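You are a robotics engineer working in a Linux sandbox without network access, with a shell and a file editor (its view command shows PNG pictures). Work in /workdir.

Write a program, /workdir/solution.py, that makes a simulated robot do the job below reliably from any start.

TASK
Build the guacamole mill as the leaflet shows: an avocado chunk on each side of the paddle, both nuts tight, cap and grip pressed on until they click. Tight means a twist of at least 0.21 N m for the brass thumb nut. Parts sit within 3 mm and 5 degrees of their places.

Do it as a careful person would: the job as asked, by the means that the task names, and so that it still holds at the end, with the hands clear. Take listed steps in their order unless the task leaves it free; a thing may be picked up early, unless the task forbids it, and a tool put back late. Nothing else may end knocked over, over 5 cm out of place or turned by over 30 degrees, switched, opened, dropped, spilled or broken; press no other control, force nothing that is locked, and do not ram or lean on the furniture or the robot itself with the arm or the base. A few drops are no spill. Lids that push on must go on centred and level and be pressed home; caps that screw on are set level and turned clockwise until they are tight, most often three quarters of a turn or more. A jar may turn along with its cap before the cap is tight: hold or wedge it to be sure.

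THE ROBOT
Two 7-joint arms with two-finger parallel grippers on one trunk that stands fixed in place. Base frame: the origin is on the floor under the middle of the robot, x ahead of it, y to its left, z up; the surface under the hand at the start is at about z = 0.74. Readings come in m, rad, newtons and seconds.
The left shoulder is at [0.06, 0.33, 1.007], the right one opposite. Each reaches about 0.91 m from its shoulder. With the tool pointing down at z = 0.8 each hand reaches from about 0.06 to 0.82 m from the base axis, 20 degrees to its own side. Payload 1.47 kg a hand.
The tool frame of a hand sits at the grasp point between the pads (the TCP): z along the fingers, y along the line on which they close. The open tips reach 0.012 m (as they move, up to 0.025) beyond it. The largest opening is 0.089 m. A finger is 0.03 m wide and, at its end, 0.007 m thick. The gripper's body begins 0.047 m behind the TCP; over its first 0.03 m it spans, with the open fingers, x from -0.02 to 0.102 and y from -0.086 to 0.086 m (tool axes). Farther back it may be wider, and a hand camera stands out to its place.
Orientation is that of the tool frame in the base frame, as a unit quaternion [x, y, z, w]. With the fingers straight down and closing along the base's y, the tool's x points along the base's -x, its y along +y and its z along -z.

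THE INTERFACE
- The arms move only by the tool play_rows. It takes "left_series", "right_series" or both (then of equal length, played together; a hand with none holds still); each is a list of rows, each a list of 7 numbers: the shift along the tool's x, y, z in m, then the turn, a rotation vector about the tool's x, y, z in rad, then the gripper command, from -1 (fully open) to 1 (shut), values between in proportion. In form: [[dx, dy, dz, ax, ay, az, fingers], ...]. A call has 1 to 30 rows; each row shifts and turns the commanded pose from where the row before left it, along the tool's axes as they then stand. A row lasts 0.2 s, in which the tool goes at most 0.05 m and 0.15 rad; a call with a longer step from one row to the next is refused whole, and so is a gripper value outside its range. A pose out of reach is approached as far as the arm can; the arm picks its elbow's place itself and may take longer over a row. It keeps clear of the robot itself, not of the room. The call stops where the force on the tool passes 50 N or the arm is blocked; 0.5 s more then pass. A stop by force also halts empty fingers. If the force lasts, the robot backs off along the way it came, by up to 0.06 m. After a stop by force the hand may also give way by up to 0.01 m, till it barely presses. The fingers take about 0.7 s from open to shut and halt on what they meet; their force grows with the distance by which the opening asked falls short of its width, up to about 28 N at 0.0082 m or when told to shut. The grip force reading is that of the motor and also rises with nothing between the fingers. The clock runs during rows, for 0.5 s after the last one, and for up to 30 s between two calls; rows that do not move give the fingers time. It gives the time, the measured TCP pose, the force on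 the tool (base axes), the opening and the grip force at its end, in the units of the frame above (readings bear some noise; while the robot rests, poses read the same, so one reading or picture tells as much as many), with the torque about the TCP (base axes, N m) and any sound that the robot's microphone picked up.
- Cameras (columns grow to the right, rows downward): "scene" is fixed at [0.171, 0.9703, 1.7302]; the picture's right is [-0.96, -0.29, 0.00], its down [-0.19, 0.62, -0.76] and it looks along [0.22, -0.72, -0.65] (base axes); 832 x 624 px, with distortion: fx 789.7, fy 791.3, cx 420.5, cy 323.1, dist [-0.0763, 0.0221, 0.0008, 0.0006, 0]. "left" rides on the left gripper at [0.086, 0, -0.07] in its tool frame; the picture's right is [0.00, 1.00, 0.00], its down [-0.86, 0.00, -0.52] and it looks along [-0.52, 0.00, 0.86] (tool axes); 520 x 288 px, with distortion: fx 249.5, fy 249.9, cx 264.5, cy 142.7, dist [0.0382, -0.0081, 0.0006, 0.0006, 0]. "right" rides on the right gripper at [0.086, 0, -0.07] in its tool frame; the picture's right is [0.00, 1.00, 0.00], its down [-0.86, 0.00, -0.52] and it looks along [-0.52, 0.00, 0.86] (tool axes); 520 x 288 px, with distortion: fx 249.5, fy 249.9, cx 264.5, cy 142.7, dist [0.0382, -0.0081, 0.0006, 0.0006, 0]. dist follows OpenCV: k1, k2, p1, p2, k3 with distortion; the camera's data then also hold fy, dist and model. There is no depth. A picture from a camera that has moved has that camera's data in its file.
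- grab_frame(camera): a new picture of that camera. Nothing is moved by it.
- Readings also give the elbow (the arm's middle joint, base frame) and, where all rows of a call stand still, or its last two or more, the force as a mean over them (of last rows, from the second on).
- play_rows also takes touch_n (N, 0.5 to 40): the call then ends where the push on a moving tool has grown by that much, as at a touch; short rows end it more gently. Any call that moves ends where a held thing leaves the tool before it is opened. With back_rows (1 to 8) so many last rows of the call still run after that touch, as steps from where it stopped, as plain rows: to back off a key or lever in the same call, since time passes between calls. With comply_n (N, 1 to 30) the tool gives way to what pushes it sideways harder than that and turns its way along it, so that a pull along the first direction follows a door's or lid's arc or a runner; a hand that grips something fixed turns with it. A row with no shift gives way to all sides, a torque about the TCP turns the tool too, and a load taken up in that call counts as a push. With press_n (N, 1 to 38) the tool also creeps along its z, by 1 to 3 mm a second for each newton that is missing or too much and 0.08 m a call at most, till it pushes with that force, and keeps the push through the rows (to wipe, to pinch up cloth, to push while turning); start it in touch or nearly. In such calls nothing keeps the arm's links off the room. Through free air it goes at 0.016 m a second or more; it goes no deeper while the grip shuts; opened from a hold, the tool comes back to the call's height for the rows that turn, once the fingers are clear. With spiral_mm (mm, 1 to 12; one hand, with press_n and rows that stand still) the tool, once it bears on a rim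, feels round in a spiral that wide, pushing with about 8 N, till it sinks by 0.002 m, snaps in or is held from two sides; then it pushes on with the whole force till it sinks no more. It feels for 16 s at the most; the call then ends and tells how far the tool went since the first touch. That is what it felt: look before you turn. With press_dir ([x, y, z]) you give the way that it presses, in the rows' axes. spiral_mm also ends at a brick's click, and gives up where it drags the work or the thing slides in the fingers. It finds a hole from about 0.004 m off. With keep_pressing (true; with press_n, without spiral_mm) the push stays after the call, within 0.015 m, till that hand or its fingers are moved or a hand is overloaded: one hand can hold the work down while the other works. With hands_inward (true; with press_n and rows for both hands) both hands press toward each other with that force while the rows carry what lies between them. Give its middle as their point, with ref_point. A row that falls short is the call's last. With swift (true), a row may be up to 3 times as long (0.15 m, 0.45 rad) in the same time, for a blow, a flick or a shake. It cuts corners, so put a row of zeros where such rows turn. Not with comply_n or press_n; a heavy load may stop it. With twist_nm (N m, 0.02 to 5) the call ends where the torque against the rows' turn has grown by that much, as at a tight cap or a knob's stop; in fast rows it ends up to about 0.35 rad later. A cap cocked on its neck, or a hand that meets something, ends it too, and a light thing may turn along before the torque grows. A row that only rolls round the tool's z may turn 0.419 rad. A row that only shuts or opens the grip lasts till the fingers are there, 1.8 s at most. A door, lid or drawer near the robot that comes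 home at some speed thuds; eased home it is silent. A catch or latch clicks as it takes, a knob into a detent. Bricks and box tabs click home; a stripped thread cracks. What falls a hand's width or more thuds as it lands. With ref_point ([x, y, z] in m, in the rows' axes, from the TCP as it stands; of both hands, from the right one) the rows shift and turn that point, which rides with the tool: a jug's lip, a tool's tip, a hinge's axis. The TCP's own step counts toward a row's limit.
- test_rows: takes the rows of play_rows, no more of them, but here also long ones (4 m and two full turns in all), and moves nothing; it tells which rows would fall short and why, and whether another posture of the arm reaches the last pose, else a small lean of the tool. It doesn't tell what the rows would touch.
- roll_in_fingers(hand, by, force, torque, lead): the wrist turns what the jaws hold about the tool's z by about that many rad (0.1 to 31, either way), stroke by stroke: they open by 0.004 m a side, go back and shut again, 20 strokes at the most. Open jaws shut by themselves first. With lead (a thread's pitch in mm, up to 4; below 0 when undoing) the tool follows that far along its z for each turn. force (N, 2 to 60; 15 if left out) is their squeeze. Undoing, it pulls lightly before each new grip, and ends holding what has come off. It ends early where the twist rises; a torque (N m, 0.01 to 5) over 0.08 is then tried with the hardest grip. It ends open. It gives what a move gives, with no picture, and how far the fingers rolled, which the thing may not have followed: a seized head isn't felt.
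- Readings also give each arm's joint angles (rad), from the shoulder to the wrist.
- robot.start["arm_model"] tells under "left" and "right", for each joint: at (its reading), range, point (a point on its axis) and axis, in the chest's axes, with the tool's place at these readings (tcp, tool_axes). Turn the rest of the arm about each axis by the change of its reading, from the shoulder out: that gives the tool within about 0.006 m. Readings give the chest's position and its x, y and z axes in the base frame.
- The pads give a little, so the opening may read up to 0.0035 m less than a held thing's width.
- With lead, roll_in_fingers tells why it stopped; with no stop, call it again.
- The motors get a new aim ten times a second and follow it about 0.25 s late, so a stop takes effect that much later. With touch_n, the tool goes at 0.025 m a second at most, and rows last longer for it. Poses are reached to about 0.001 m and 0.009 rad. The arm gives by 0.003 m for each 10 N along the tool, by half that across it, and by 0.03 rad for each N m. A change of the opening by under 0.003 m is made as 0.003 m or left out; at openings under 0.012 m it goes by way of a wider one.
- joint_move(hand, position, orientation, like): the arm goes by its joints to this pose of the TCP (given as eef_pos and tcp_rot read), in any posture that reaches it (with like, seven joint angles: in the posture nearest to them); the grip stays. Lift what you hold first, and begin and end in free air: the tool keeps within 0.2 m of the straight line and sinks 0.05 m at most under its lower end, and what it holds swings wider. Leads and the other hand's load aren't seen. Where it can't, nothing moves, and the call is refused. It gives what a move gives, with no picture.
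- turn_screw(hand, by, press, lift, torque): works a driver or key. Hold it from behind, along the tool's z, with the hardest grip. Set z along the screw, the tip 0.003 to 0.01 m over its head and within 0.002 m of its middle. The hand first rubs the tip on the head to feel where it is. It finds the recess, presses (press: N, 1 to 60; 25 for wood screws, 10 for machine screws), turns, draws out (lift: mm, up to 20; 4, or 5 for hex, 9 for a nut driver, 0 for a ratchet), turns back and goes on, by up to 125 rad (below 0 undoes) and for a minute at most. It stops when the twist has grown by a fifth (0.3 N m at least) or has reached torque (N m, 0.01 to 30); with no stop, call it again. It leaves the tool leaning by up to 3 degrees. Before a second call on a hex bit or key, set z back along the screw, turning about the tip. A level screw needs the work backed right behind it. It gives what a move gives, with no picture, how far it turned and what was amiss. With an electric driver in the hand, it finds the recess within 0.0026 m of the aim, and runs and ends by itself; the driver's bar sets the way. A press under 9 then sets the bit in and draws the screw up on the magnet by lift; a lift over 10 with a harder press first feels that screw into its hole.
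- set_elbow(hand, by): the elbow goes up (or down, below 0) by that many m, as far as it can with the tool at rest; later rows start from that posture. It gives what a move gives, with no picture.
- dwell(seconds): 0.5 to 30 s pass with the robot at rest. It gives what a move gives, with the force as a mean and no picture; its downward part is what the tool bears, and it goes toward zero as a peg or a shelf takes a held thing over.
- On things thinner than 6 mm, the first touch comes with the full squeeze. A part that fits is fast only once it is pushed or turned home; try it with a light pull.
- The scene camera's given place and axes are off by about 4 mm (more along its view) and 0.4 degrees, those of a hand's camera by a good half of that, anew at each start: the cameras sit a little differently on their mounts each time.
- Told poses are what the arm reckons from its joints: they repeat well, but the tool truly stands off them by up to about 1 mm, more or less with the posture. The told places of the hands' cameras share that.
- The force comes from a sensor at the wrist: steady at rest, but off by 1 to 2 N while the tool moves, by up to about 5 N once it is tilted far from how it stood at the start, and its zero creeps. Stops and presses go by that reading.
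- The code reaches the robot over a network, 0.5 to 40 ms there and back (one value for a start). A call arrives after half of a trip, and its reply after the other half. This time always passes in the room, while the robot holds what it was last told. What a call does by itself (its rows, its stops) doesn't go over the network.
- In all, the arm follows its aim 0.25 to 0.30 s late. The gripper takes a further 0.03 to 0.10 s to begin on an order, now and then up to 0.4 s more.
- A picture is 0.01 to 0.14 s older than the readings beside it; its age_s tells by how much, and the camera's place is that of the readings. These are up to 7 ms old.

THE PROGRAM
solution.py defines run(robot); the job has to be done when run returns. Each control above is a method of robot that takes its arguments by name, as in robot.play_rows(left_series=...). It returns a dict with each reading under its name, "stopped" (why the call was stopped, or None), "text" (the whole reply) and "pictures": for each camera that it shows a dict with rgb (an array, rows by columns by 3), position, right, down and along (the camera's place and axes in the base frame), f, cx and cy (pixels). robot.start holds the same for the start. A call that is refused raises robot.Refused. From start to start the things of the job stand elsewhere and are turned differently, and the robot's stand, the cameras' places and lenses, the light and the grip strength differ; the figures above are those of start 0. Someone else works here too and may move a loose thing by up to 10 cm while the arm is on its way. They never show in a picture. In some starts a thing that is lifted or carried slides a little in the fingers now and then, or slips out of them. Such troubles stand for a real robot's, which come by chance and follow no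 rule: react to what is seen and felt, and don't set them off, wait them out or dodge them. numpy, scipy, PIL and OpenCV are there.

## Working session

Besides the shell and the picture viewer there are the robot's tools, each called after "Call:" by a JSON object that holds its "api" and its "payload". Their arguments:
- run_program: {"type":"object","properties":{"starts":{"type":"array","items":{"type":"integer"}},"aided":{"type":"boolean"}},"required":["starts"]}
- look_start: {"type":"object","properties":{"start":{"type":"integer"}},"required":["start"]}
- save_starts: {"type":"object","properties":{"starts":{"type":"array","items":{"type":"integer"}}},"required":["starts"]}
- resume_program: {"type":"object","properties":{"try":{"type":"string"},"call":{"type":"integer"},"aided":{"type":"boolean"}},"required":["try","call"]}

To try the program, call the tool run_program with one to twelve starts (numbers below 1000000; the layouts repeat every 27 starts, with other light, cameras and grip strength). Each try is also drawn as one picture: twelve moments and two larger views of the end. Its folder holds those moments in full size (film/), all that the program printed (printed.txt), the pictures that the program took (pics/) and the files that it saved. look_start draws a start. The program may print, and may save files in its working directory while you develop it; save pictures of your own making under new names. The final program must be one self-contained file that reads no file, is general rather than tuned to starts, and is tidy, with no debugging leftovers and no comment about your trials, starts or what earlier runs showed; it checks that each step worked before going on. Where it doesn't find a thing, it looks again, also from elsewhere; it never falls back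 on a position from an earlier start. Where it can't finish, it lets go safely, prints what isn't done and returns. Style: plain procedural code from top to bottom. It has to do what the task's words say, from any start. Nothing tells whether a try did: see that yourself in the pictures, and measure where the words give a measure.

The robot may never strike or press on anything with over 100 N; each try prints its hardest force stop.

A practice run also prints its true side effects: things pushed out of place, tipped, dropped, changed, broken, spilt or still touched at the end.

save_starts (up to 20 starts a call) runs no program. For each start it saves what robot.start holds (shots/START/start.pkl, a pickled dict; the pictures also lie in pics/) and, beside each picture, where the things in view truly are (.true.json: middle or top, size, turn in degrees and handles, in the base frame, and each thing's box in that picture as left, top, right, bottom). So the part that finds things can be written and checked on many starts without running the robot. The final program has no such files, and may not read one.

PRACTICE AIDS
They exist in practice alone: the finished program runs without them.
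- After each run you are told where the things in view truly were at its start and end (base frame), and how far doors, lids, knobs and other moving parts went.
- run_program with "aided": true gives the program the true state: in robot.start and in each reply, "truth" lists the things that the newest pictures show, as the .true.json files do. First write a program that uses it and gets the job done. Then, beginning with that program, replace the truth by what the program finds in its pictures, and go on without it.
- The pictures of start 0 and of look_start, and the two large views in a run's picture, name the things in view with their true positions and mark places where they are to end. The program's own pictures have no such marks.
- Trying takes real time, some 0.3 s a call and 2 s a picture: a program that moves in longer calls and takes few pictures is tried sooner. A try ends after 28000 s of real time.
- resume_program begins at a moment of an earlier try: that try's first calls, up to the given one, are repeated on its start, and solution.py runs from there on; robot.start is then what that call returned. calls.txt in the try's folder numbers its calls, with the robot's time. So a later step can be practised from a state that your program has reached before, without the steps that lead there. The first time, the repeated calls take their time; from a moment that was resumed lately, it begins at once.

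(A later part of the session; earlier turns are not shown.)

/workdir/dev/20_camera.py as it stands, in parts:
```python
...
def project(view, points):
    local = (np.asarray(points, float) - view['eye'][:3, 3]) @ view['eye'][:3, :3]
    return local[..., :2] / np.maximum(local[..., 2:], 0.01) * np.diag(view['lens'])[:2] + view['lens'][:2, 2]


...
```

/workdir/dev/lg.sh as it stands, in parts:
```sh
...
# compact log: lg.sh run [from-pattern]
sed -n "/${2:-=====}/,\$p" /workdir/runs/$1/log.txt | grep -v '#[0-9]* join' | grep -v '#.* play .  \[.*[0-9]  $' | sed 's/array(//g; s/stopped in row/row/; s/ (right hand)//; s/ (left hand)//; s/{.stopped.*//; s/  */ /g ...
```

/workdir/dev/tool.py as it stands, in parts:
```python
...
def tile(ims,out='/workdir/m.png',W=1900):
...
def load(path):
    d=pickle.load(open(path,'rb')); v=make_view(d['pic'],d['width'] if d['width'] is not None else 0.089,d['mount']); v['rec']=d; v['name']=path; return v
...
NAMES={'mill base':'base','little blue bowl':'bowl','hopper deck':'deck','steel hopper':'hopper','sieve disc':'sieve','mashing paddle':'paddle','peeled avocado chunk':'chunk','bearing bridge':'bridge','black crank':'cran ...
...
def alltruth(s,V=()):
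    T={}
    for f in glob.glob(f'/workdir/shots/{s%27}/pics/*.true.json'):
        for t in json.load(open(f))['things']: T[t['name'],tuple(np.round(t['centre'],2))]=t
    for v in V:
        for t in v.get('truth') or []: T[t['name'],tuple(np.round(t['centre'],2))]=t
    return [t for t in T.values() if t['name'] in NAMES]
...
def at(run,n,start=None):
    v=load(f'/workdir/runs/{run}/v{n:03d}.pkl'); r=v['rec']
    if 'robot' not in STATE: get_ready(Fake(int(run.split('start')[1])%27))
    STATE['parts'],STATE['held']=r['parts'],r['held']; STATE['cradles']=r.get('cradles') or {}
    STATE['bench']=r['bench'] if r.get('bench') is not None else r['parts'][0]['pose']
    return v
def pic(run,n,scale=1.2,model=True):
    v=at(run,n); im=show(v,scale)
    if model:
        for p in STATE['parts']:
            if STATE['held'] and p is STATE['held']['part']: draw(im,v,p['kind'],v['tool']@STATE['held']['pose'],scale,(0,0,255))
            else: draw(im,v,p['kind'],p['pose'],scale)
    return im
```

View /workdir/m.png

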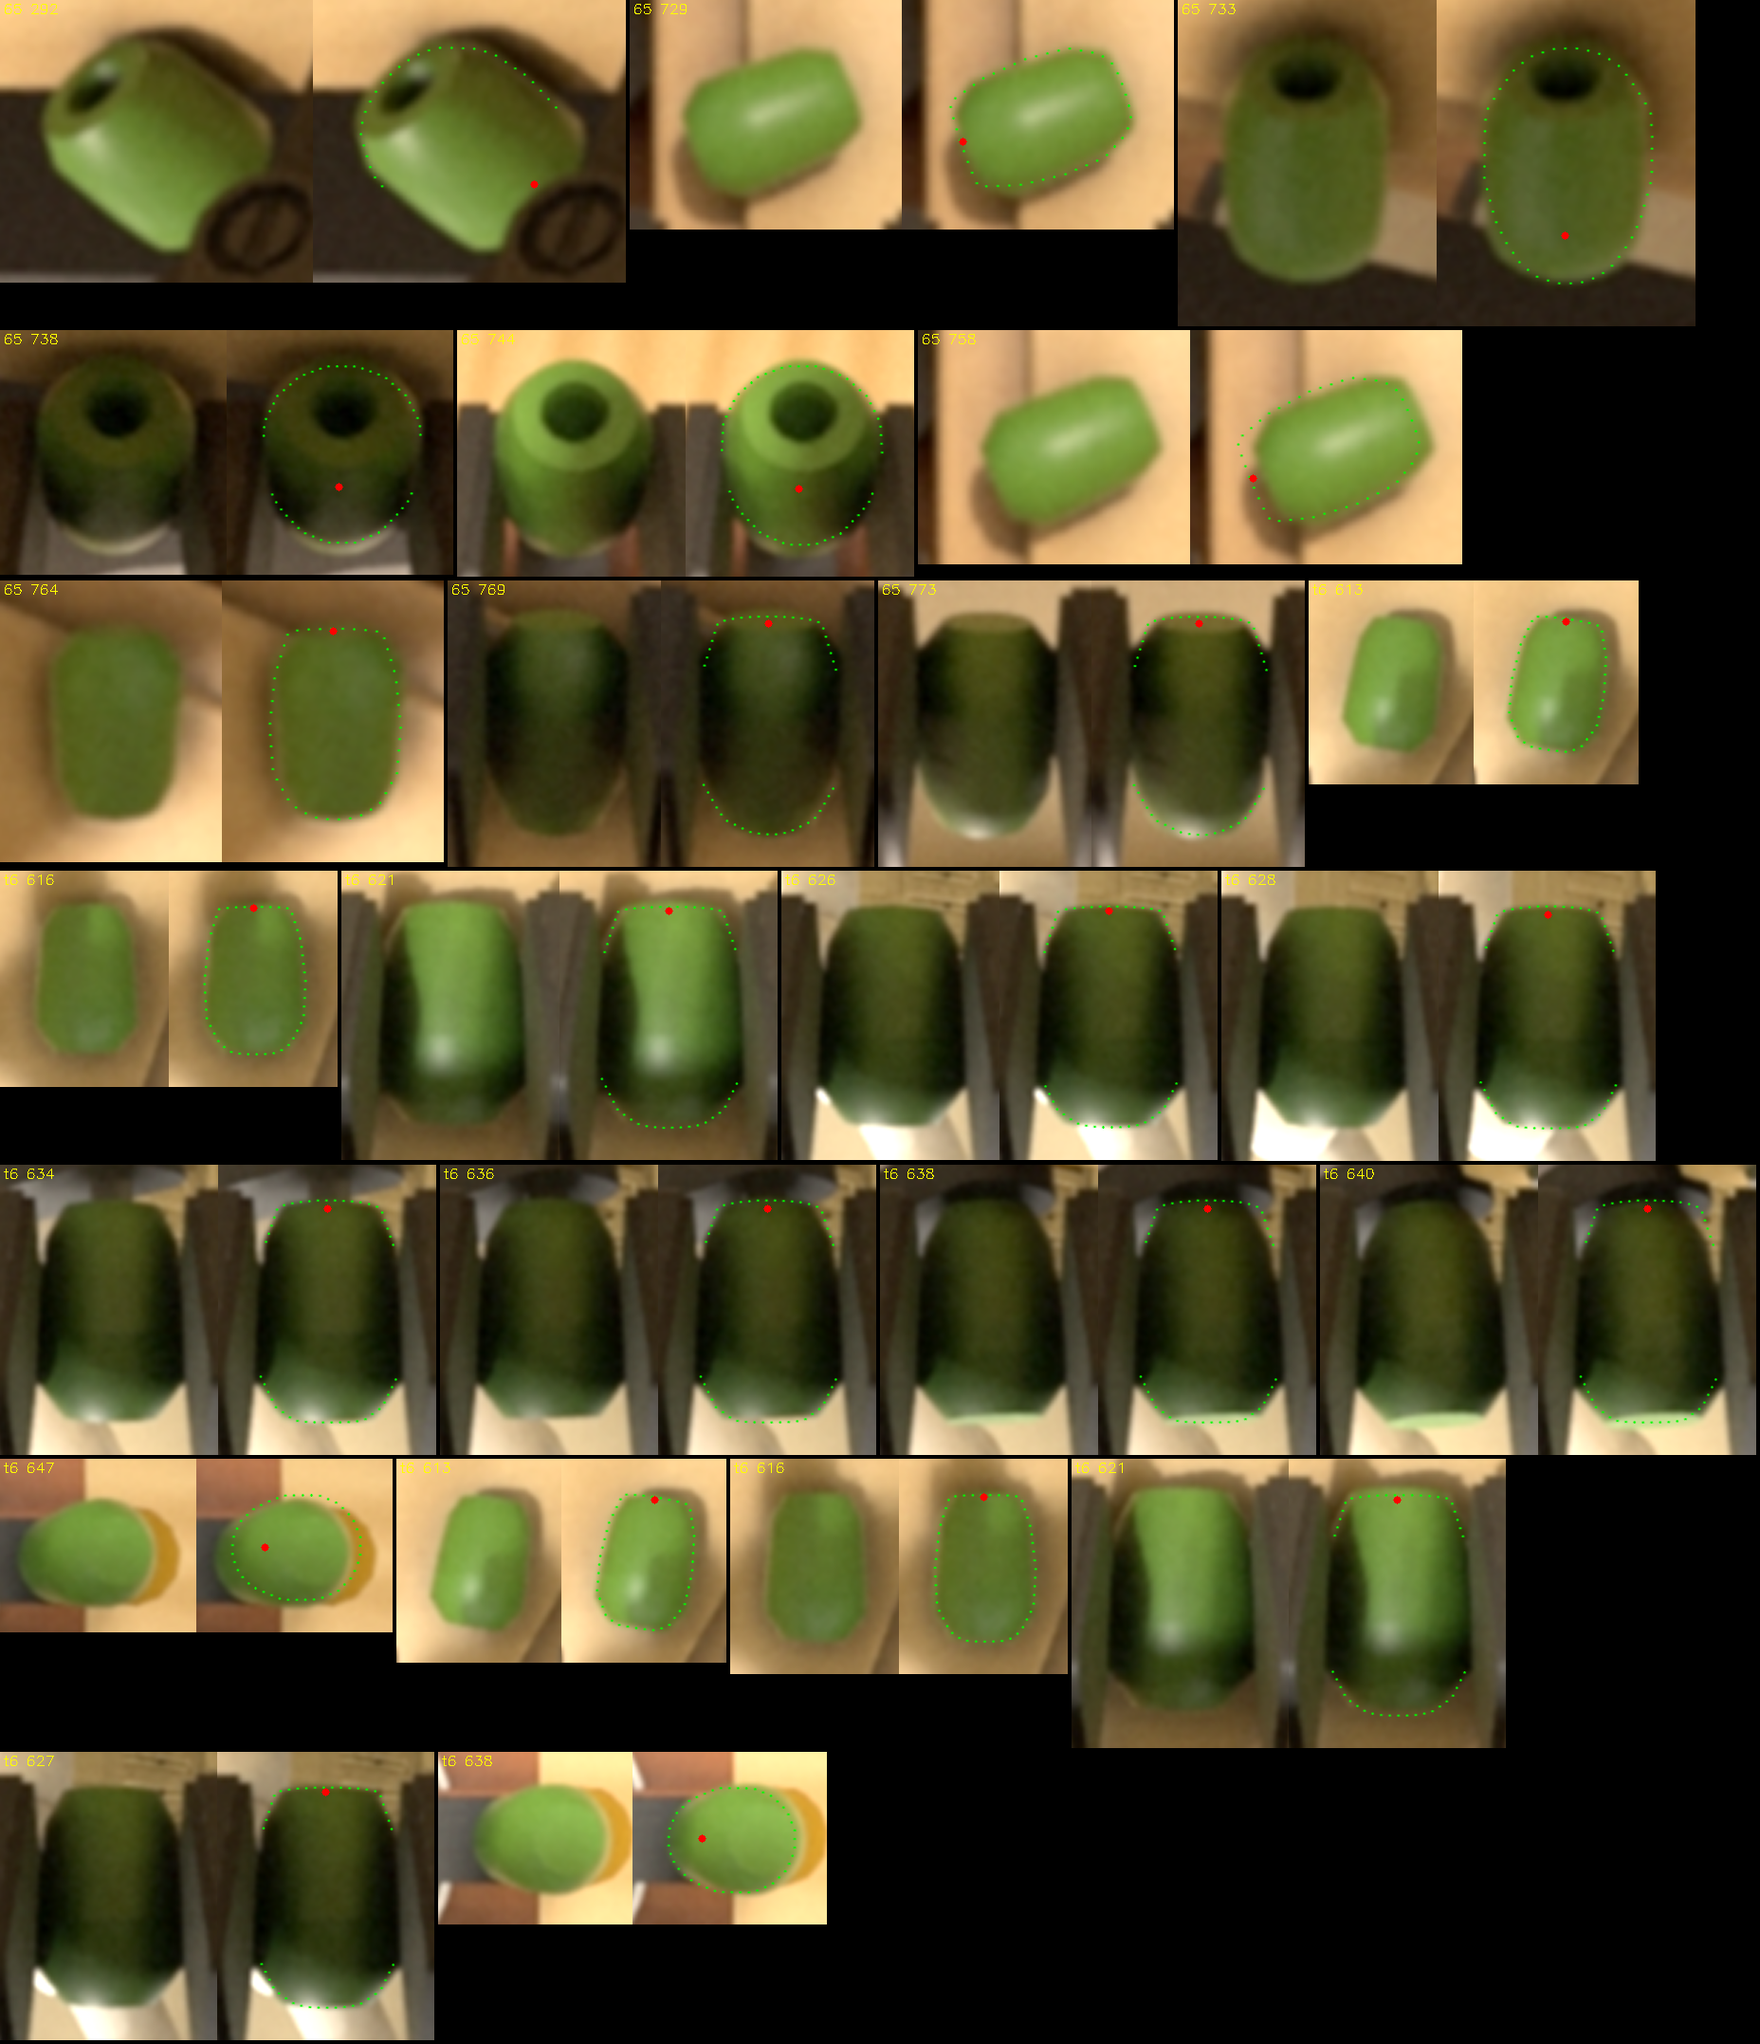

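```bash
cd /workdir; grep -n "#55[6-9] \|#56[0-9] \|#57[0-9] \|#67[3-9] \|#68[0-9] " runs/023_start65/log.txt | cut -c1-130; sed -n '617,760p' runs/023_start68/log.txt | grep -v '#[0-9]* join' | grep -v '#.* play .  \[.*[0-9]  $' | grep -v ' line ' | sed 's/array(//g; s/stopped in row/row/; s/ (right hand)//; s/  */ /g; s/{.stopped.*//' | cut -c1-150
```

```text
837:1157.4 #556 play r {'touch_n': 4} [ 0.5099 -0.0855  0.9938] F [0.8, 0.9, -0.3] T [-0.12, 0.09, 0.0] w 0.0242 27.6 stopped in r
839:1158.7 #557 play r {'touch_n': 4} [ 0.5103 -0.086   0.9937] F [0.7, 1.1, -0.1] T [-0.13, 0.09, 0.0] w 0.0242 28.1 stopped in r
841:1160.0 #558 play r  [ 0.5104 -0.0859  0.9935] F [0.8, 1.0, 6.5] T [0.09, 0.11, 0.0] w 0.0242 28.0  
842:1165.1 #563 play r  [ 0.5101 -0.086   0.9936] F [0.9, 1.5, 4.6] T [-0.01, 0.11, -0.01] w 0.0242 28.2  
843:1170.7 #568 play r {'touch_n': 4} [ 0.5101 -0.0852  0.9937] F [0.7, 1.2, 0.9] T [-0.11, 0.09, 0.0] w 0.0242 27.4 stopped in ro
845:1172.0 #569 play r  [ 0.5109 -0.0853  0.9937] F [0.7, 1.5, 6.5] T [0.0, 0.08, 0.0] w 0.0242 27.5  
846:1177.1 #574 play r  [ 0.5097 -0.0853  0.9937] F [0.4, 1.7, 5.2] T [-0.04, 0.04, 0.0] w 0.0242 28.0  
847:1182.6 #579 play r {'touch_n': 4} [ 0.5094 -0.0859  0.994 ] F [0.8, 1.1, 1.0] T [-0.11, 0.08, 0.0] w 0.0242 28.6 stopped in ro
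923:1297.0 #673 play r {'touch_n': 4} [ 0.5111 -0.0844  1.0043] F [0.7, 1.1, 0.3] T [-0.15, 0.09, 0.0] w 0.0242 28.5 stopped in ro
925:1298.4 #674 play r  [ 0.5115 -0.0844  1.004 ] F [0.4, 0.9, 6.5] T [-0.07, 0.08, 0.01] w 0.0242 28.3  
926:1303.4 #679 play r  [ 0.5108 -0.0841  1.0043] F [1.2, 1.4, 4.4] T [-0.06, 0.14, 0.01] w 0.0242 28.2  
927:1309.0 #684 play r {'touch_n': 4} [ 0.5104 -0.0842  1.0043] F [1.1, 1.6, -0.3] T [-0.2, 0.14, 0.0] w 0.0242 27.6 stopped in ro
929:1310.3 #685 play r  [ 0.5111 -0.0839  1.0042] F [1.0, 0.5, 6.5] T [-0.03, 0.16, 0.01] w 0.0242 27.9  
 621.3 ===== bridge checkpoint 399 real 60491
 627.8 #403 look right
 627.8 close look bridge [(0.82, [ 0.3959, -0.0992, 0.7681]), 0)]
 635.3 #405 look right
 635.3 close look bridge [(0.85, [ 0.3951, -0.0999, 0.768 ]), 0)]
 635.3 aside bridge right 7.47 0.041999999999999996
 644.9 #409 look right
 644.9 hover bridge 0.91 [0.0011 0.0008 0. ] 0
 647.9 #411 play r {'touch_n': 4} [0.3946 0.012 0.8038] F [0.3, -0.2, -0.6] T [0.01, 0.05, -0.06] w 0.0414 0.1 
 649.8 #412 play r {'touch_n': 4} [0.3948 0.0125 0.784 ] F [0.2, -0.5, -0.5] T [0.03, 0.03, -0.04] w 0.0414 0.1 
 650.8 #414 look right
 650.8 in hand 0.73 [-0. -0.0003 0.0007] [-0.0066 0.3713 0.0327]
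 685.1 SETBACK the right hand was stopped: the held thing left the tool; the commanded pose is now the measured one
 685.1 #420 look right
 685.1 #421 look left
 685.1 ===== bridge checkpoint 421 real 60628
 691.8 #424 look right
 693.9 #426 look right
 700.0 #428 look right
 701.3 #430 look right
 709.7 #434 look left
 714.9 #436 look left
 720.9 #439 look right
 720.9 close look bridge [(0.91, [ 0.4615, -0.3961, 0.7679]), 0)]
 720.9 plan right 0.94 0.052 tool lean 0
 724.9 #442 look right
 724.9 measure deck 0.92 [ 0.5142 -0.1008 0.8492] [ 0.0001 -0.0003 -0. ] -179.4
 724.9 measure paddle 0.88 [ 0.5156 -0.1018 0.8499] [ 0. -0.0002 -0. ] 0.7
 731.9 #447 look right
 731.9 hover bridge 0.73 [-0.0003 0.0002 0.0001] 0
 734.9 #449 play r {'touch_n': 4} [ 0.4611 -0.3957 0.8081] F [-0.4, -0.5, -0.2] T [0.11, -0.07, -0.03] w 0.0517 0.1 
 736.9 #450 play r {'touch_n': 4} [ 0.4614 -0.3964 0.7879] F [-0.3, -0.4, -0.2] T [0.1, -0.05, -0.03] w 0.0517 0.0 
 737.8 #452 look right
 737.8 in hand 0.43 [-0.0013 0. -0.0001] [0.0301 0.3712 0.7473]
 745.4 #457 look right
 745.4 in hand 0.54 [-0.0004 -0. -0. ] [-0.0242 2.4735 -0.6272]
 745.4 in hand 0.55 [ 0. -0.0001 -0.0006] [-0.0139 2.9379 -0.6695]
 752.4 #462 play r {'touch_n': 4} [ 0.5164 -0.1007 0.9963] F [-0.2, -0.6, -0.1] T [0.12, -0.03, -0.04] w 0.03 27.7 row 13: TOUCH 
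 752.4 height 0.0484 [0.0009 0.0008]
 753.7 #463 play r {'touch_n': 4} [ 0.5161 -0.1013 0.9962] F [-0.2, -0.6, 0.1] T [0.12, -0.03, -0.04] w 0.03 27.9 row 4: TOUCH 
 753.7 height 0.0483 [0.0006 0.0002]
 765.6 #474 play r {'touch_n': 4} [ 0.5157 -0.1018 0.9962] F [-0.3, -0.5, 0.2] T [0.11, -0.07, -0.04] w 0.03 28.4 row 4: TOUCH 
 765.6 height 0.0483 [ 0. -0.0003]
 777.5 #485 play r {'touch_n': 4} [ 0.5154 -0.1029 0.9965] F [-0.3, -0.3, 0.6] T [0.1, -0.07, -0.05] w 0.03 28.0 row 4: TOUCH 
 777.5 height 0.0486 [-0.0004 -0.0013]
 782.3 #486 play r {'touch_n': 12} [ 0.515 -0.1029 0.9964] F [-0.3, -0.5, 7.3] T [0.15, -0.05, -0.03] w 0.03 27.8 
 783.7 #487 play r {'touch_n': 4} [ 0.5148 -0.1024 0.9964] F [-0.3, -0.7, 1.0] T [0.15, -0.06, -0.04] w 0.03 28.1 row 4: TOUCH 
 783.7 height 0.0485 [-0.0008 -0.0009]
 795.5 #498 play r {'touch_n': 4} [ 0.5145 -0.1032 0.9963] F [-0.5, -0.5, 0.4] T [0.11, -0.11, -0.04] w 0.03 28.0 row 4: TOUCH 
 795.5 height 0.0484 [-0.0012 -0.0016]
 807.4 #509 play r {'touch_n': 4} [ 0.5146 -0.1034 0.9963] F [-0.5, -0.4, 0.3] T [0.12, -0.09, -0.04] w 0.03 27.9 row 4: TOUCH 
 807.4 height 0.0484 [-0.0011 -0.0018]
 819.3 #520 play r {'touch_n': 4} [ 0.5141 -0.1031 0.9962] F [-0.4, -0.4, 0.5] T [0.1, -0.09, -0.04] w 0.03 28.3 row 4: TOUCH 
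 819.3 height 0.0483 [-0.0017 -0.0016]
 824.1 #521 play r {'touch_n': 12} [ 0.5151 -0.1032 0.9962] F [-0.3, -0.4, 7.3] T [0.14, -0.06, -0.03] w 0.03 28.0 
 825.4 #522 play r {'touch_n': 4} [ 0.515 -0.103 0.9963] F [-0.4, -0.6, 0.7] T [0.12, -0.08, -0.03] w 0.03 28.0 row 4: TOUCH 
 825.4 height 0.0484 [-0.0009 -0.0016]
 837.4 #533 play r {'touch_n': 4} [ 0.5148 -0.1034 0.9966] F [-0.3, -0.5, 0.3] T [0.12, -0.06, -0.04] w 0.03 27.9 row 4: TOUCH 
 837.4 height 0.0487 [-0.0012 -0.002 ]
 848.0 SETBACK the bridge does not go into its place
 848.0 #544 look right
 848.0 #545 look left
 850.0 #546 play r {'touch_n': 6} [ 0.514 -0.1037 1.0202] F [-0.4, -0.4, -1.0] T [0.1, -0.06, -0.03] w 0.03 27.9 
 850.0 #547 look right
 850.0 in hand 0.63 [-0.0001 -0. -0.0002] [ 0.0077 0.5985 -0.0691]
 850.0 in hand 0.62 [ 0.0003 -0. -0.0007] [ 0.006 0.8519 -0.0769]
 858.9 #551 play r {'touch_n': 4} [ 0.4611 -0.3964 0.7882] F [0.7, -1.1, 1.6] T [-0.12, -0.2, 0.02] w 0.03 28.0 
 862.6 ===== bridge checkpoint 554 real 61085
 864.9 #556 look right
 864.9 close look bridge [(0.86, [ 0.4604, -0.3949, 0.768 ]), 0)]
 864.9 plan right 1.9 0.052 tool lean 0
 868.1 #558 look right
 868.1 measure deck 0.98 [ 0.5137 -0.1009 0.8492] [-0.0005 -0.0001 -0. ] -179.4
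 868.1 measure paddle 0.8 [ 0.5148 -0.1018 0.8499] [-0.0003 0. -0. ] 1.1
 873.8 #562 look right
```

```bash
cd /workdir; sed -n '632,645p' runs/023_start68/log.txt | cut -c1-200; sed -n '813,985p' runs/023_start68/log.txt | grep -v '#[0-9]* join' | grep -v '#.* play .  \[.*[0-9]  $' | grep -v ' line \|look' | sed 's/array(//g; s/stopped in row/row/; s/ (right hand)//; s/  */ /g; s/{.stopped.*//' | cut -c1-230
```

```text
 645.9 #410 play r  [0.3947 0.0124 0.8293] F [0.4, -0.8, -0.4] T [0.09, 0.05, -0.07] w 0.0414 0.1  
 647.9 #411 play r {'touch_n': 4} [0.3946 0.012  0.8038] F [0.3, -0.2, -0.6] T [0.01, 0.05, -0.06] w 0.0414 0.1  
 649.8 #412 play r {'touch_n': 4} [0.3948 0.0125 0.784 ] F [0.2, -0.5, -0.5] T [0.03, 0.03, -0.04] w 0.0414 0.1  
 650.8 #413 play r  [0.3948 0.0125 0.784 ] F [0.3, -0.4, -0.5] T [0.06, 0.03, -0.05] w 0.03 27.6  
 650.8 #414 look right
 650.8 in hand 0.73 [-0.     -0.0003  0.0007] [-0.0066  0.3713  0.0327]
 652.2 #415 play r  [0.3947 0.0123 0.7963] F [0.3, -0.5, -1.0] T [0.1, 0.05, -0.07] w 0.03 28.0  
 653.5 #416 play r  [0.3945 0.0123 0.8438] F [0.0, -0.6, -1.0] T [0.11, 0.01, -0.04] w 0.03 28.3  
 680.7 #417 play r  [0.3945 0.0116 0.8635] F [-0.1, -0.8, -1.2] T [0.12, 0.0, -0.04] w 0.03 27.6  
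 683.2 #418 join r  [ 0.4004 -0.2985  1.1397] F [0.0, -0.3, -1.1] T [0.07, 0.01, -0.05] w 0.03 27.7  
 685.1 #419 join r  [ 0.416  -0.2945  1.1359] F [-0.4, -0.1, 0.1] T [0.04, -0.01, -0.04] w 0.0 21.1 stopped (right hand): the held thing left the tool {'heard': 'thud', 'stopped (right hand)': 'the he
 685.1 SETBACK the right hand was stopped (right hand): the held thing left the tool; the commanded pose is now the measured one
 685.1 #420 look right
 685.1 #421 look left
 924.6 ===== nut checkpoint 602 real 61242
 928.7 plan right 2.15 0.051000000000000004 tool lean 0
 935.4 hover nut 0.47 [ 0.0001 -0.0001 -0.0001] 0
 938.4 #609 play r {'touch_n': 4} [ 0.3049 -0.4453 0.7994] F [-0.2, -0.5, -0.2] T [0.1, -0.05, -0.03] w 0.0505 0.1 
 940.4 #610 play r {'touch_n': 4} [ 0.3052 -0.4453 0.7792] F [-0.3, -0.6, 0.0] T [0.12, -0.05, -0.03] w 0.0505 0.2 
 941.5 in hand 0.7 [-0.001 -0.0001 -0.0001] [-0.0448 0.0065 0.0106]
 950.0 in hand 0.57 [ 0. 0. -0.] [-0.0482 -0.0972 0.0123]
 950.0 in hand 0.58 [ 0.0001 -0.0001 -0. ] [-0.0423 0.4876 0.0325]
 955.9 #622 play r {'touch_n': 4} [ 0.5124 -0.0092 0.9773] F [0.1, 0.2, -0.1] T [0.15, -0.12, -0.03] w 0.0293 28.4 row 7: TOUCH 
 955.9 height 0.015 [0.0007 0.0012]
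 957.3 #623 play r {'touch_n': 4} [ 0.5124 -0.0094 0.9765] F [1.5, 1.6, -2.4] T [0.23, -0.13, -0.04] w 0.0293 28.3 row 4: TOUCH 
 957.3 height 0.0142 [0.0007 0.001 ]
 970.3 #634 play r {'touch_n': 4} [ 0.5116 -0.0089 0.9694] F [2.2, 2.9, -3.2] T [0.27, -0.22, -0.02] w 0.0293 28.0 row 7: TOUCH 
 970.3 height 0.0071 [-0.0001 0.0015]
1034.3 #635 roll r {'by': 30.787608005179976, 'force': 20, 'torque': 0.3, 'lead': 1.25} [ 0.5115 -0.0092 0.9661] F [-0.7, -0.9, -0.4] T [0.16, -0.11, -0.04] w 0.0441 0.0 {'fingers rolled': 19.548, 'strokes': 7}
1034.3 screwed 0.0038
1094.6 #637 roll r {'by': 21.07756912869345, 'force': 20, 'torque': 0.3, 'lead': 1.25} [ 0.512 -0.0087 0.9632] F [-0.4, -0.7, -0.3] T [0.13, -0.07, -0.03] w 0.0445 0.1 {'fingers rolled': 15.533, 'strokes': 6}
1094.6 screwed 0.0009
1118.8 #639 roll r {'by': 9.42477796076938, 'force': 20, 'torque': 0.3, 'lead': 1.25} [ 0.512 -0.0084 0.9622] F [-0.2, -0.9, -0.2] T [0.17, -0.05, -0.04] w 0.0445 0.1 the twist at the wrist rose to the torque asked for {'fingers r
1118.8 screwed -0.0001
1122.1 ===== nut checkpoint 643 real 61767
1123.9 measure bridge 0.77 [ 0.5125 -0.1017 0.921 ] [-0.0005 -0. 0. ] 1.1
1123.9 measure nut 0.08 [ 0.5125 -0.0071 0.935 ] [0.0015 0.002 0. ] 91.1
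1123.9 off nut 0.0007 0.0
1123.9 ===== nut checkpoint 645 real 61770
1136.6 aside nut right 7.11 0.041
1147.0 hover nut 0.67 [-0.0002 0.0004 -0.001 ] 57
1150.0 #654 play r {'touch_n': 4} [ 0.4814 -0.543 0.8007] F [-0.3, -1.0, -0.5] T [0.16, -0.04, -0.02] w 0.041 0.1 
1152.0 #655 play r {'touch_n': 4} [ 0.4809 -0.5429 0.7808] F [-0.4, -1.1, -0.4] T [0.19, -0.06, -0.03] w 0.041 0.0 
1152.9 in hand 0.35 [ 0.0008 -0. 0. ] [-0.0195 0.0792 0.0289]
1160.2 in hand 0.14 [-0.0001 0. -0.0013] [ 0.0055 1.2861 -0.0002]
1160.2 in hand 0.67 [ 0.0006 0. -0.0039] [-0.0404 -8.1361 0.0102]
1161.9 in hand 0.69 [ 0.0001 0. -0. ] [-0.0368 -0.2713 0.0097]
1161.9 in hand 0.69 [ 0.0005 0.0001 -0.0001] [-0.0398 -1.0024 0.0464]
1166.9 #665 play r {'touch_n': 4} [ 0.7066 -0.4616 0.7726] F [-0.4, -0.9, -0.2] T [0.11, -0.04, -0.04] w 0.0293 28.0 row 6: TOUCH 
1166.9 height 0.002 [0.001 0.0001]
1171.1 ===== nut checkpoint 668 real 61856
1173.6 plan right 2.11 0.051000000000000004 tool lean 0
1178.0 hover nut 0.53 [ 0.0006 0. -0. ] 0
1181.1 #675 play r {'touch_n': 4} [ 0.701 -0.4685 0.7865] F [-0.4, -0.8, -0.3] T [0.16, -0.06, -0.04] w 0.0513 0.1 
1183.1 #676 play r {'touch_n': 4} [ 0.7005 -0.4683 0.7667] F [-0.4, -1.0, -0.4] T [0.2, -0.07, -0.04] w 0.0513 0.1 
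1184.2 in hand 0.36 [-0.0006 0.0001 -0.0001] [ 0.0127 -0.1229 0.0059]
1190.7 in hand 0.54 [ 0.0002 -0.0001 0.0006] [-0.0355 -0.1067 0.0169]
1190.7 in hand 0.86 [ 0.0017 -0.0003 -0.0053] [-0.0077 8.2484 0.0152]
1195.8 in hand 0.86 [ 0.0002 -0. 0. ] [ 0.0146 0.3444 -0.0086]
1195.8 in hand 0.84 [ 0.0019 -0.0001 -0.0014] [-0.0187 0.4759 0.0018]
1201.8 #692 play r {'touch_n': 4} [ 0.5203 -0.1964 0.9764] F [-0.6, -0.9, -1.0] T [0.18, -0.09, -0.05] w 0.0293 27.8 row 8: TOUCH 
1201.8 height 0.0097 [0.0008 0.0004]
1220.0 #693 roll r {'by': 30.787608005179976, 'force': 20, 'torque': 0.3, 'lead': 1.25} [ 0.5201 -0.1945 0.9756] F [-1.0, -1.0, 0.3] T [0.18, -0.12, -0.06] w 0.0 22.9 the grip shut on nothing {'fingers rolled': 1.92, 'strokes': 2}
1220.0 screwed 0.0088
1222.1 #695 roll r {'by': 30.787608005179976, 'force': 20, 'torque': 0.3, 'lead': 1.25} [ 0.5203 -0.1947 0.9756] F [-0.8, -1.0, -0.2] T [0.19, -0.14, -0.06] w 0.0 23.1 the jaws are shut, and hold nothing {'fingers rolled': 0.0, 's
1222.1 screwed 0.0088
1224.2 #697 roll r {'by': 30.787608005179976, 'force': 20, 'torque': 0.3, 'lead': 1.25} [ 0.5203 -0.1946 0.9756] F [-0.8, -1.1, -0.3] T [0.21, -0.13, -0.07] w 0.0 23.6 the jaws are shut, and hold nothing {'fingers rolled': 0.0, 's
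1224.2 screwed 0.0088
1226.3 #699 roll r {'by': 30.787608005179976, 'force': 20, 'torque': 0.3, 'lead': 1.25} [ 0.5203 -0.1946 0.9756] F [-0.8, -1.1, -0.4] T [0.21, -0.12, -0.06] w 0.0 22.7 the jaws are shut, and hold nothing {'fingers rolled': 0.0, 's
1226.3 screwed 0.0088
1228.4 #701 roll r {'by': 30.787608005179976, 'force': 20, 'torque': 0.3, 'lead': 1.25} [ 0.5203 -0.1946 0.9756] F [-0.8, -1.0, -0.3] T [0.19, -0.13, -0.06] w 0.0 23.2 the jaws are shut, and hold nothing {'fingers rolled': 0.0, 's
1228.4 screwed 0.0088
1230.5 #703 roll r {'by': 30.787608005179976, 'force': 20, 'torque': 0.3, 'lead': 1.25} [ 0.5203 -0.1946 0.9756] F [-0.8, -1.0, -0.4] T [0.2, -0.13, -0.06] w 0.0 22.6 the jaws are shut, and hold nothing {'fingers rolled': 0.0, 'st
1230.5 screwed 0.0088
1232.6 #705 roll r {'by': 30.787608005179976, 'force': 20, 'torque': 0.3, 'lead': 1.25} [ 0.5203 -0.1946 0.9756] F [-0.7, -1.1, -0.3] T [0.2, -0.12, -0.06] w 0.0 22.5 the jaws are shut, and hold nothing {'fingers rolled': 0.0, 'st
1232.6 screwed 0.0088
1234.7 #707 roll r {'by': 30.787608005179976, 'force': 20, 'torque': 0.3, 'lead': 1.25} [ 0.5203 -0.1946 0.9756] F [-0.8, -1.0, -0.2] T [0.19, -0.14, -0.06] w 0.0 22.2 the jaws are shut, and hold nothing {'fingers rolled': 0.0, 's
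1234.7 screwed 0.0088
1234.7 SETBACK the nut does not get tight
1238.3 ===== nut checkpoint 713 real 62017
1240.6 measure bridge 0.69 [ 0.512 -0.1006 0.921 ] [-0.0005 0.0011 -0. ] 1.2
1240.6 measure nut 0.11 [ 0.5115 -0.0072 0.935 ] [0.0012 0.0007 0. ] 91.2
1240.6 measure nut 0.53 [ 0.5137 -0.1886 0.9435] [-0.0009 0.0034 -0. ] -28.8
1248.0 #719 play r {'touch_n': 4} [ 0.5142 -0.1886 0.9907] F [-0.4, -0.9, -0.2] T [0.17, -0.08, -0.02] w 0.0509 0.0 
1250.0 #720 play r {'touch_n': 4} [ 0.5142 -0.1885 0.9703] F [-0.6, -1.0, -0.3] T [0.19, -0.1, -0.03] w 0.0509 0.2 
1252.7 SETBACK the fingers did not close on the nut as they should
1252.7 ===== nut checkpoint 724 real 62040
```

```bash
cd /workdir; cat > /tmp/r2.py <<'E'
exec(open('/workdir/dev/tool.py').read())
run='023_start68'
N=sorted(int(f[-7:-4]) for f in glob.glob(f'/workdir/runs/{run}/v*.pkl'))
for n in [n for n in N if 600<n<730]:
    v=load(f'/workdir/runs/{run}/v{n:03d}.pkl')
    print(n,[(NAMES[t['name']],np.round(t['centre'],4).tolist(),t['yaw'],t['tilt']) for t in v['rec']['truth'] if t['name'] in NAMES and NAMES[t['name']] in('nut','bridge')])
tile([pic(run,n,1.2,m) for n,m in ((414,1),(652,1),(657,1),(673,1),(678,1),(684,1),(687,1),(694,0),(715,0),(717,1),(723,0)) if n in N])
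E
python3 /tmp/r2.py; tail -20 runs/023_start68/printed.txt
```

```text
602 [('bridge', [0.514, -0.102, 0.928], 91.0, 0), ('nut', [0.305, -0.445, 0.759], -15.0, 0), ('nut', [0.481, -0.544, 0.754], -175.0, 90)]
604 [('bridge', [0.514, -0.102, 0.928], 91.0, 0), ('nut', [0.305, -0.445, 0.759], -15.0, 0), ('nut', [0.481, -0.544, 0.754], -175.0, 90)]
607 [('bridge', [0.514, -0.102, 0.928], 91.0, 0), ('nut', [0.305, -0.445, 0.759], -15.0, 0), ('nut', [0.481, -0.544, 0.754], -175.0, 90)]
612 [('bridge', [0.514, -0.102, 0.928], 91.0, 0), ('nut', [0.305, -0.445, 0.759], -15.0, 0), ('nut', [0.481, -0.544, 0.754], -175.0, 90)]
617 [('bridge', [0.514, -0.102, 0.928], 91.0, 0), ('nut', [0.512, -0.011, 0.976], 164.0, 0), ('nut', [0.481, -0.544, 0.754], -175.0, 90)]
636 [('bridge', [0.513, -0.101, 0.928], 91.0, 0), ('nut', [0.512, -0.009, 0.945], 125.0, 0), ('nut', [0.481, -0.544, 0.754], -175.0, 90)]
638 [('bridge', [0.513, -0.101, 0.928], 91.0, 0), ('nut', [0.512, -0.009, 0.942], -44.0, 0), ('nut', [0.481, -0.544, 0.754], -175.0, 90)]
640 [('bridge', [0.513, -0.101, 0.928], 91.0, 0), ('nut', [0.512, -0.009, 0.942], 135.0, 0), ('nut', [0.481, -0.544, 0.754], -175.0, 90)]
645 [('bridge', [0.513, -0.101, 0.928], 91.0, 0), ('nut', [0.512, -0.009, 0.942], 135.0, 0), ('nut', [0.481, -0.544, 0.754], -175.0, 90)]
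647 [('bridge', [0.513, -0.101, 0.928], 91.0, 0), ('nut', [0.512, -0.009, 0.942], 135.0, 0), ('nut', [0.481, -0.544, 0.754], -175.0, 90)]
649 [('bridge', [0.513, -0.101, 0.928], 91.0, 0), ('nut', [0.512, -0.009, 0.942], 135.0, 0), ('nut', [0.481, -0.544, 0.754], -175.0, 90)]
652 [('bridge', [0.513, -0.101, 0.928], 91.0, 0), ('nut', [0.512, -0.009, 0.942], 135.0, 0), ('nut', [0.481, -0.544, 0.754], -175.0, 90)]
657 [('bridge', [0.513, -0.101, 0.928], 91.0, 0), ('nut', [0.512, -0.009, 0.942], 135.0, 0), ('nut', [0.481, -0.544, 0.755], -175.0, 90)]
661 [('bridge', [0.513, -0.101, 0.928], 91.0, 0), ('nut', [0.512, -0.009, 0.942], 135.0, 0), ('nut', [0.697, -0.477, 0.816], -91.0, 147)]
663 [('bridge', [0.513, -0.101, 0.928], 91.0, 0), ('nut', [0.512, -0.009, 0.942], 135.0, 0), ('nut', [0.697, -0.478, 0.813], -104.0, 139)]
670 [('bridge', [0.513, -0.101, 0.928], 91.0, 0), ('nut', [0.512, -0.009, 0.942], 135.0, 0), ('nut', [0.7, -0.469, 0.747], -104.0, 180)]
673 [('bridge', [0.513, -0.101, 0.928], 91.0, 0), ('nut', [0.512, -0.009, 0.942], 135.0, 0), ('nut', [0.7, -0.469, 0.747], -104.0, 180)]
678 [('bridge', [0.513, -0.101, 0.928], 91.0, 0), ('nut', [0.512, -0.009, 0.942], 135.0, 0), ('nut', [0.7, -0.468, 0.747], -104.0, 180)]
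683 [('bridge', [0.513, -0.101, 0.928], 91.0, 0), ('nut', [0.512, -0.009, 0.942], 135.0, 0), ('nut', [0.515, -0.195, 0.976], -9.0, 180)]
687 [('bridge', [0.513, -0.101, 0.928], 91.0, 0), ('nut', [0.512, -0.009, 0.942], 135.0, 0), ('nut', [0.517, -0.195, 0.981], -129.0, 172)]
694 [('bridge', [0.513, -0.101, 0.928], 91.0, 0), ('nut', [0.512, -0.009, 0.942], 135.0, 0), ('nut', [0.514, -0.192, 0.942], 124.0, 180)]
696 [('bridge', [0.513, -0.101, 0.928], 91.0, 0), ('nut', [0.512, -0.009, 0.942], 135.0, 0), ('nut', [0.514, -0.192, 0.942], 124.0, 180)]
698 [('bridge', [0.513, -0.101, 0.928], 91.0, 0), ('nut', [0.512, -0.009, 0.942], 135.0, 0), ('nut', [0.514, -0.192, 0.942], 124.0, 180)]
700 [('bridge', [0.513, -0.101, 0.928], 91.0, 0), ('nut', [0.512, -0.009, 0.942], 135.0, 0), ('nut', [0.514, -0.192, 0.942], 124.0, 180)]
702 [('bridge', [0.513, -0.101, 0.928], 91.0, 0), ('nut', [0.512, -0.009, 0.942], 135.0, 0), ('nut', [0.514, -0.192, 0.942], 124.0, 180)]
704 [('bridge', [0.513, -0.101, 0.928], 91.0, 0), ('nut', [0.512, -0.009, 0.942], 135.0, 0), ('nut', [0.514, -0.192, 0.942], 124.0, 180)]
706 [('bridge', [0.513, -0.101, 0.928], 91.0, 0), ('nut', [0.512, -0.009, 0.942], 135.0, 0), ('nut', [0.514, -0.192, 0.942], 124.0, 180)]
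708 [('bridge', [0.513, -0.101, 0.928], 91.0, 0), ('nut', [0.512, -0.009, 0.942], 135.0, 0), ('nut', [0.514, -0.192, 0.942], 124.0, 180)]
709 [('bridge', [0.513, -0.101, 0.928], 91.0, 0), ('nut', [0.512, -0.009, 0.942], 135.0, 0), ('nut', [0.514, -0.192, 0.942], 124.0, 180)]
710 [('bridge', [0.513, -0.101, 0.928], 91.0, 0), ('nut', [0.512, -0.009, 0.942], 135.0, 0), ('nut', [0.514, -0.192, 0.942], 124.0, 180)]
715 [('bridge', [0.513, -0.101, 0.928], 91.0, 0), ('nut', [0.512, -0.009, 0.942], 135.0, 0), ('nut', [0.514, -0.192, 0.942], 124.0, 180)]
723 [('bridge', [0.512, -0.101, 0.928], 91.0, 0), ('nut', [0.512, -0.009, 0.942], 135.0, 0), ('nut', [0.514, -0.192, 0.942], 127.0, 180)]
724 [('bridge', [0.512, -0.101, 0.928], 91.0, 0), ('nut', [0.512, -0.009, 0.942], 135.0, 0), ('nut', [0.514, -0.192, 0.942], 127.0, 180)]
727 [('bridge', [0.512, -0.101, 0.928], 91.0, 0), ('nut', [0.512, -0.009, 0.942], 135.0, 0), ('nut', [0.514, -0.192, 0.942], 127.0, 180)]
Setback: the robot refused a call: it found no way there; nothing moved.
Setback: the robot refused a call: it found no way there; nothing moved.
Setback: the right hand was stopped (right hand): the held thing left the tool; the commanded pose is now the measured one.
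Setback: the bridge does not go into its place.
Setback: the nut does not get tight.
Setback: the fingers did not close on the nut as they should.
Setback: the fingers did not close on the nut as they should.
Setback: the fingers did not close on the nut as they should.
Setback: the fingers did not close on the nut as they should.
Setback: the fingers did not close on the nut as they should.
Setback: the fingers did not close on the nut as they should.
Not done: nut, crank, cap, grip.
```

View /workdir/m.png

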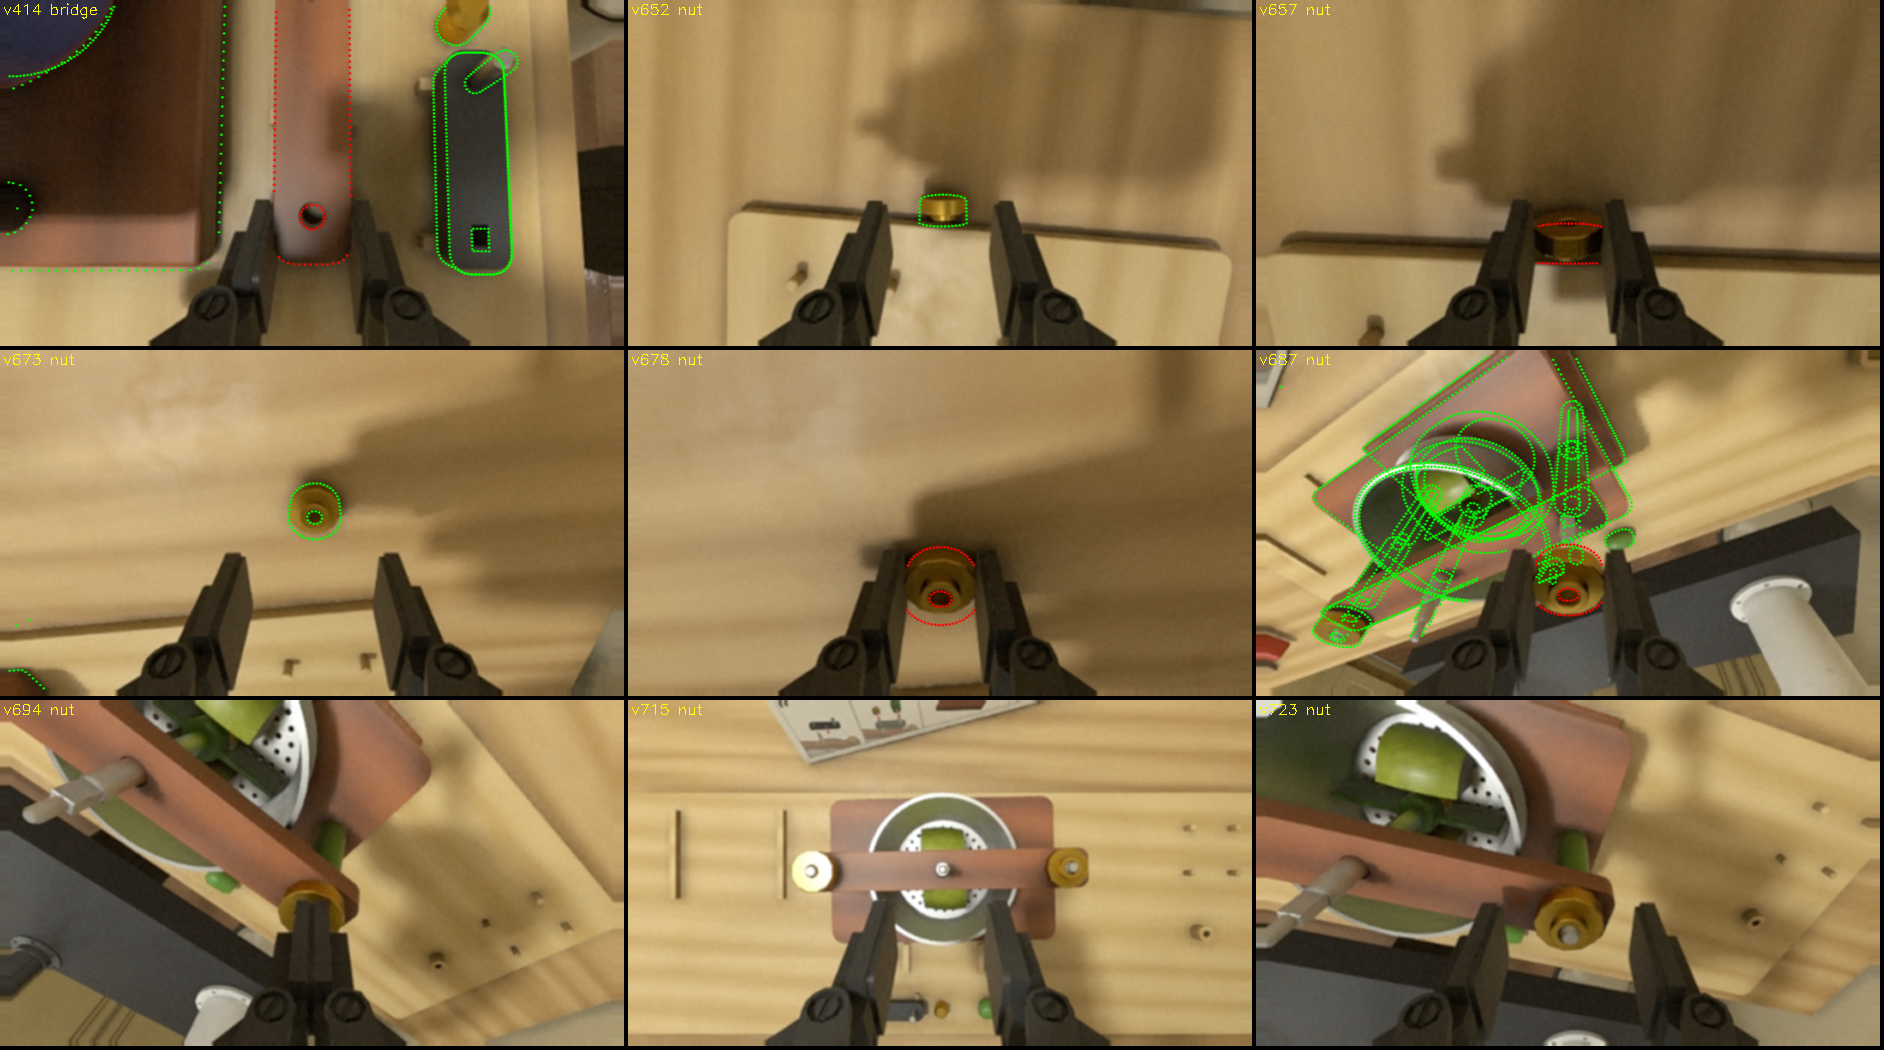

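```bash
cd /workdir; cat > /tmp/r4.py <<'E'
exec(open('/workdir/dev/tool.py').read())
for s in range(27):
    T=alltruth(s); b=[t for t in T if NAMES[t['name']]=='base'][0]
    print(s,[(NAMES[t['name']][:4],np.round((np.array(t['centre'])-[*b['centre'][:2],0.74])*1000).astype(int).tolist(),t['tilt']) for t in T if NAMES[t['name']] in('nut','cap','grip') and (t['tilt']>0 or t['centre'][2]<0.75)])
print([t for t in alltruth(6) if NAMES[t['name']] in('nut','cap','grip','crank')])
E
python3 /tmp/r4.py
```

```text
0 [('nut', [24, -439, 12], 50)]
1 [('nut', [-238, -291, 12], 52)]
2 []
3 []
4 []
5 [('nut', [-196, -441, 10], 30)]
6 []
7 [('nut', [-235, -279, 9], 25)]
8 []
9 []
10 []
11 [('nut', [111, -350, 14], 65)]
12 []
13 [('nut', [-233, -408, 13], 53)]
14 [('nut', [-34, -444, 14], 90)]
15 []
16 [('nut', [114, -384, 12], 50)]
17 [('nut', [70, -438, 12], 52)]
18 []
19 []
20 [('nut', [-234, -237, 12], 51)]
21 []
22 []
23 []
24 []
25 []
26 [('nut', [-76, -444, 14], 90)]
[{'name': 'black crank', 'centre': [0.275, -0.082, 0.777], 'size': [0.088, 0.024, 0.032], 'yaw': -91.0, 'tilt': 0, 'foot_top_z': [0.761, 0.793]}, {'name': 'brass thumb nut', 'centre': [0.325, -0.44, 0.759], 'size': [0.03, 0.03, 0.014], 'yaw': -111.0, 'tilt': 0, 'foot_top_z': [0.752, 0.766]}, {'name': 'brass thumb nut', 'centre': [0.444, -0.582, 0.759], 'size': [0.03, 0.03, 0.014], 'yaw': -123.0, 'tilt': 0, 'foot_top_z': [0.752, 0.766]}]
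```

```bash
cd /workdir; cat > /tmp/r5.py <<'E'
exec(open('/workdir/dev/tool.py').read())
ims=[]
for run in ('023_start68','023_start65'):
  for f in sorted(glob.glob(f'/workdir/runs/{run}/v*.pkl')):
    n=int(f[-7:-4]); d=pickle.load(open(f,'rb'))
    if d['tag']!='nut' or not d['truth']: continue
    v=at(run,n); v['image']=v['image']*1.4
    for t in d['truth']:
        if NAMES.get(t['name'])=='nut':
            dist=np.linalg.norm(v['eye'][:3,3]-t['centre']); p=project(v,np.array(t['centre']))
            if dist<0.215 and 20<p[0]<500 and 20<p[1]<268 and (t['tilt']>1 or dist<0.13) and not (693<n<712) and n<730:
                r=0.024*250/dist; c=cv2.warpAffine(np.clip(v['image'],0,255),np.array([[110/r,0,110-p[0]*110/r],[0,110/r,110-p[1]*110/r]]),(220,220),flags=cv2.INTER_CUBIC)
                c=(255*(c.clip(0,255)/255)**0.8).astype(np.uint8)[:,:,::-1].copy(); cv2.putText(c,'%s %d t%d'%(run[-2:],n,t['tilt']),(3,14),0,0.5,(255,255,0),1); ims.append(c)
tile(ims[:32],W=1800)
E
python3 /tmp/r5.py
```

```text
(no output)
```

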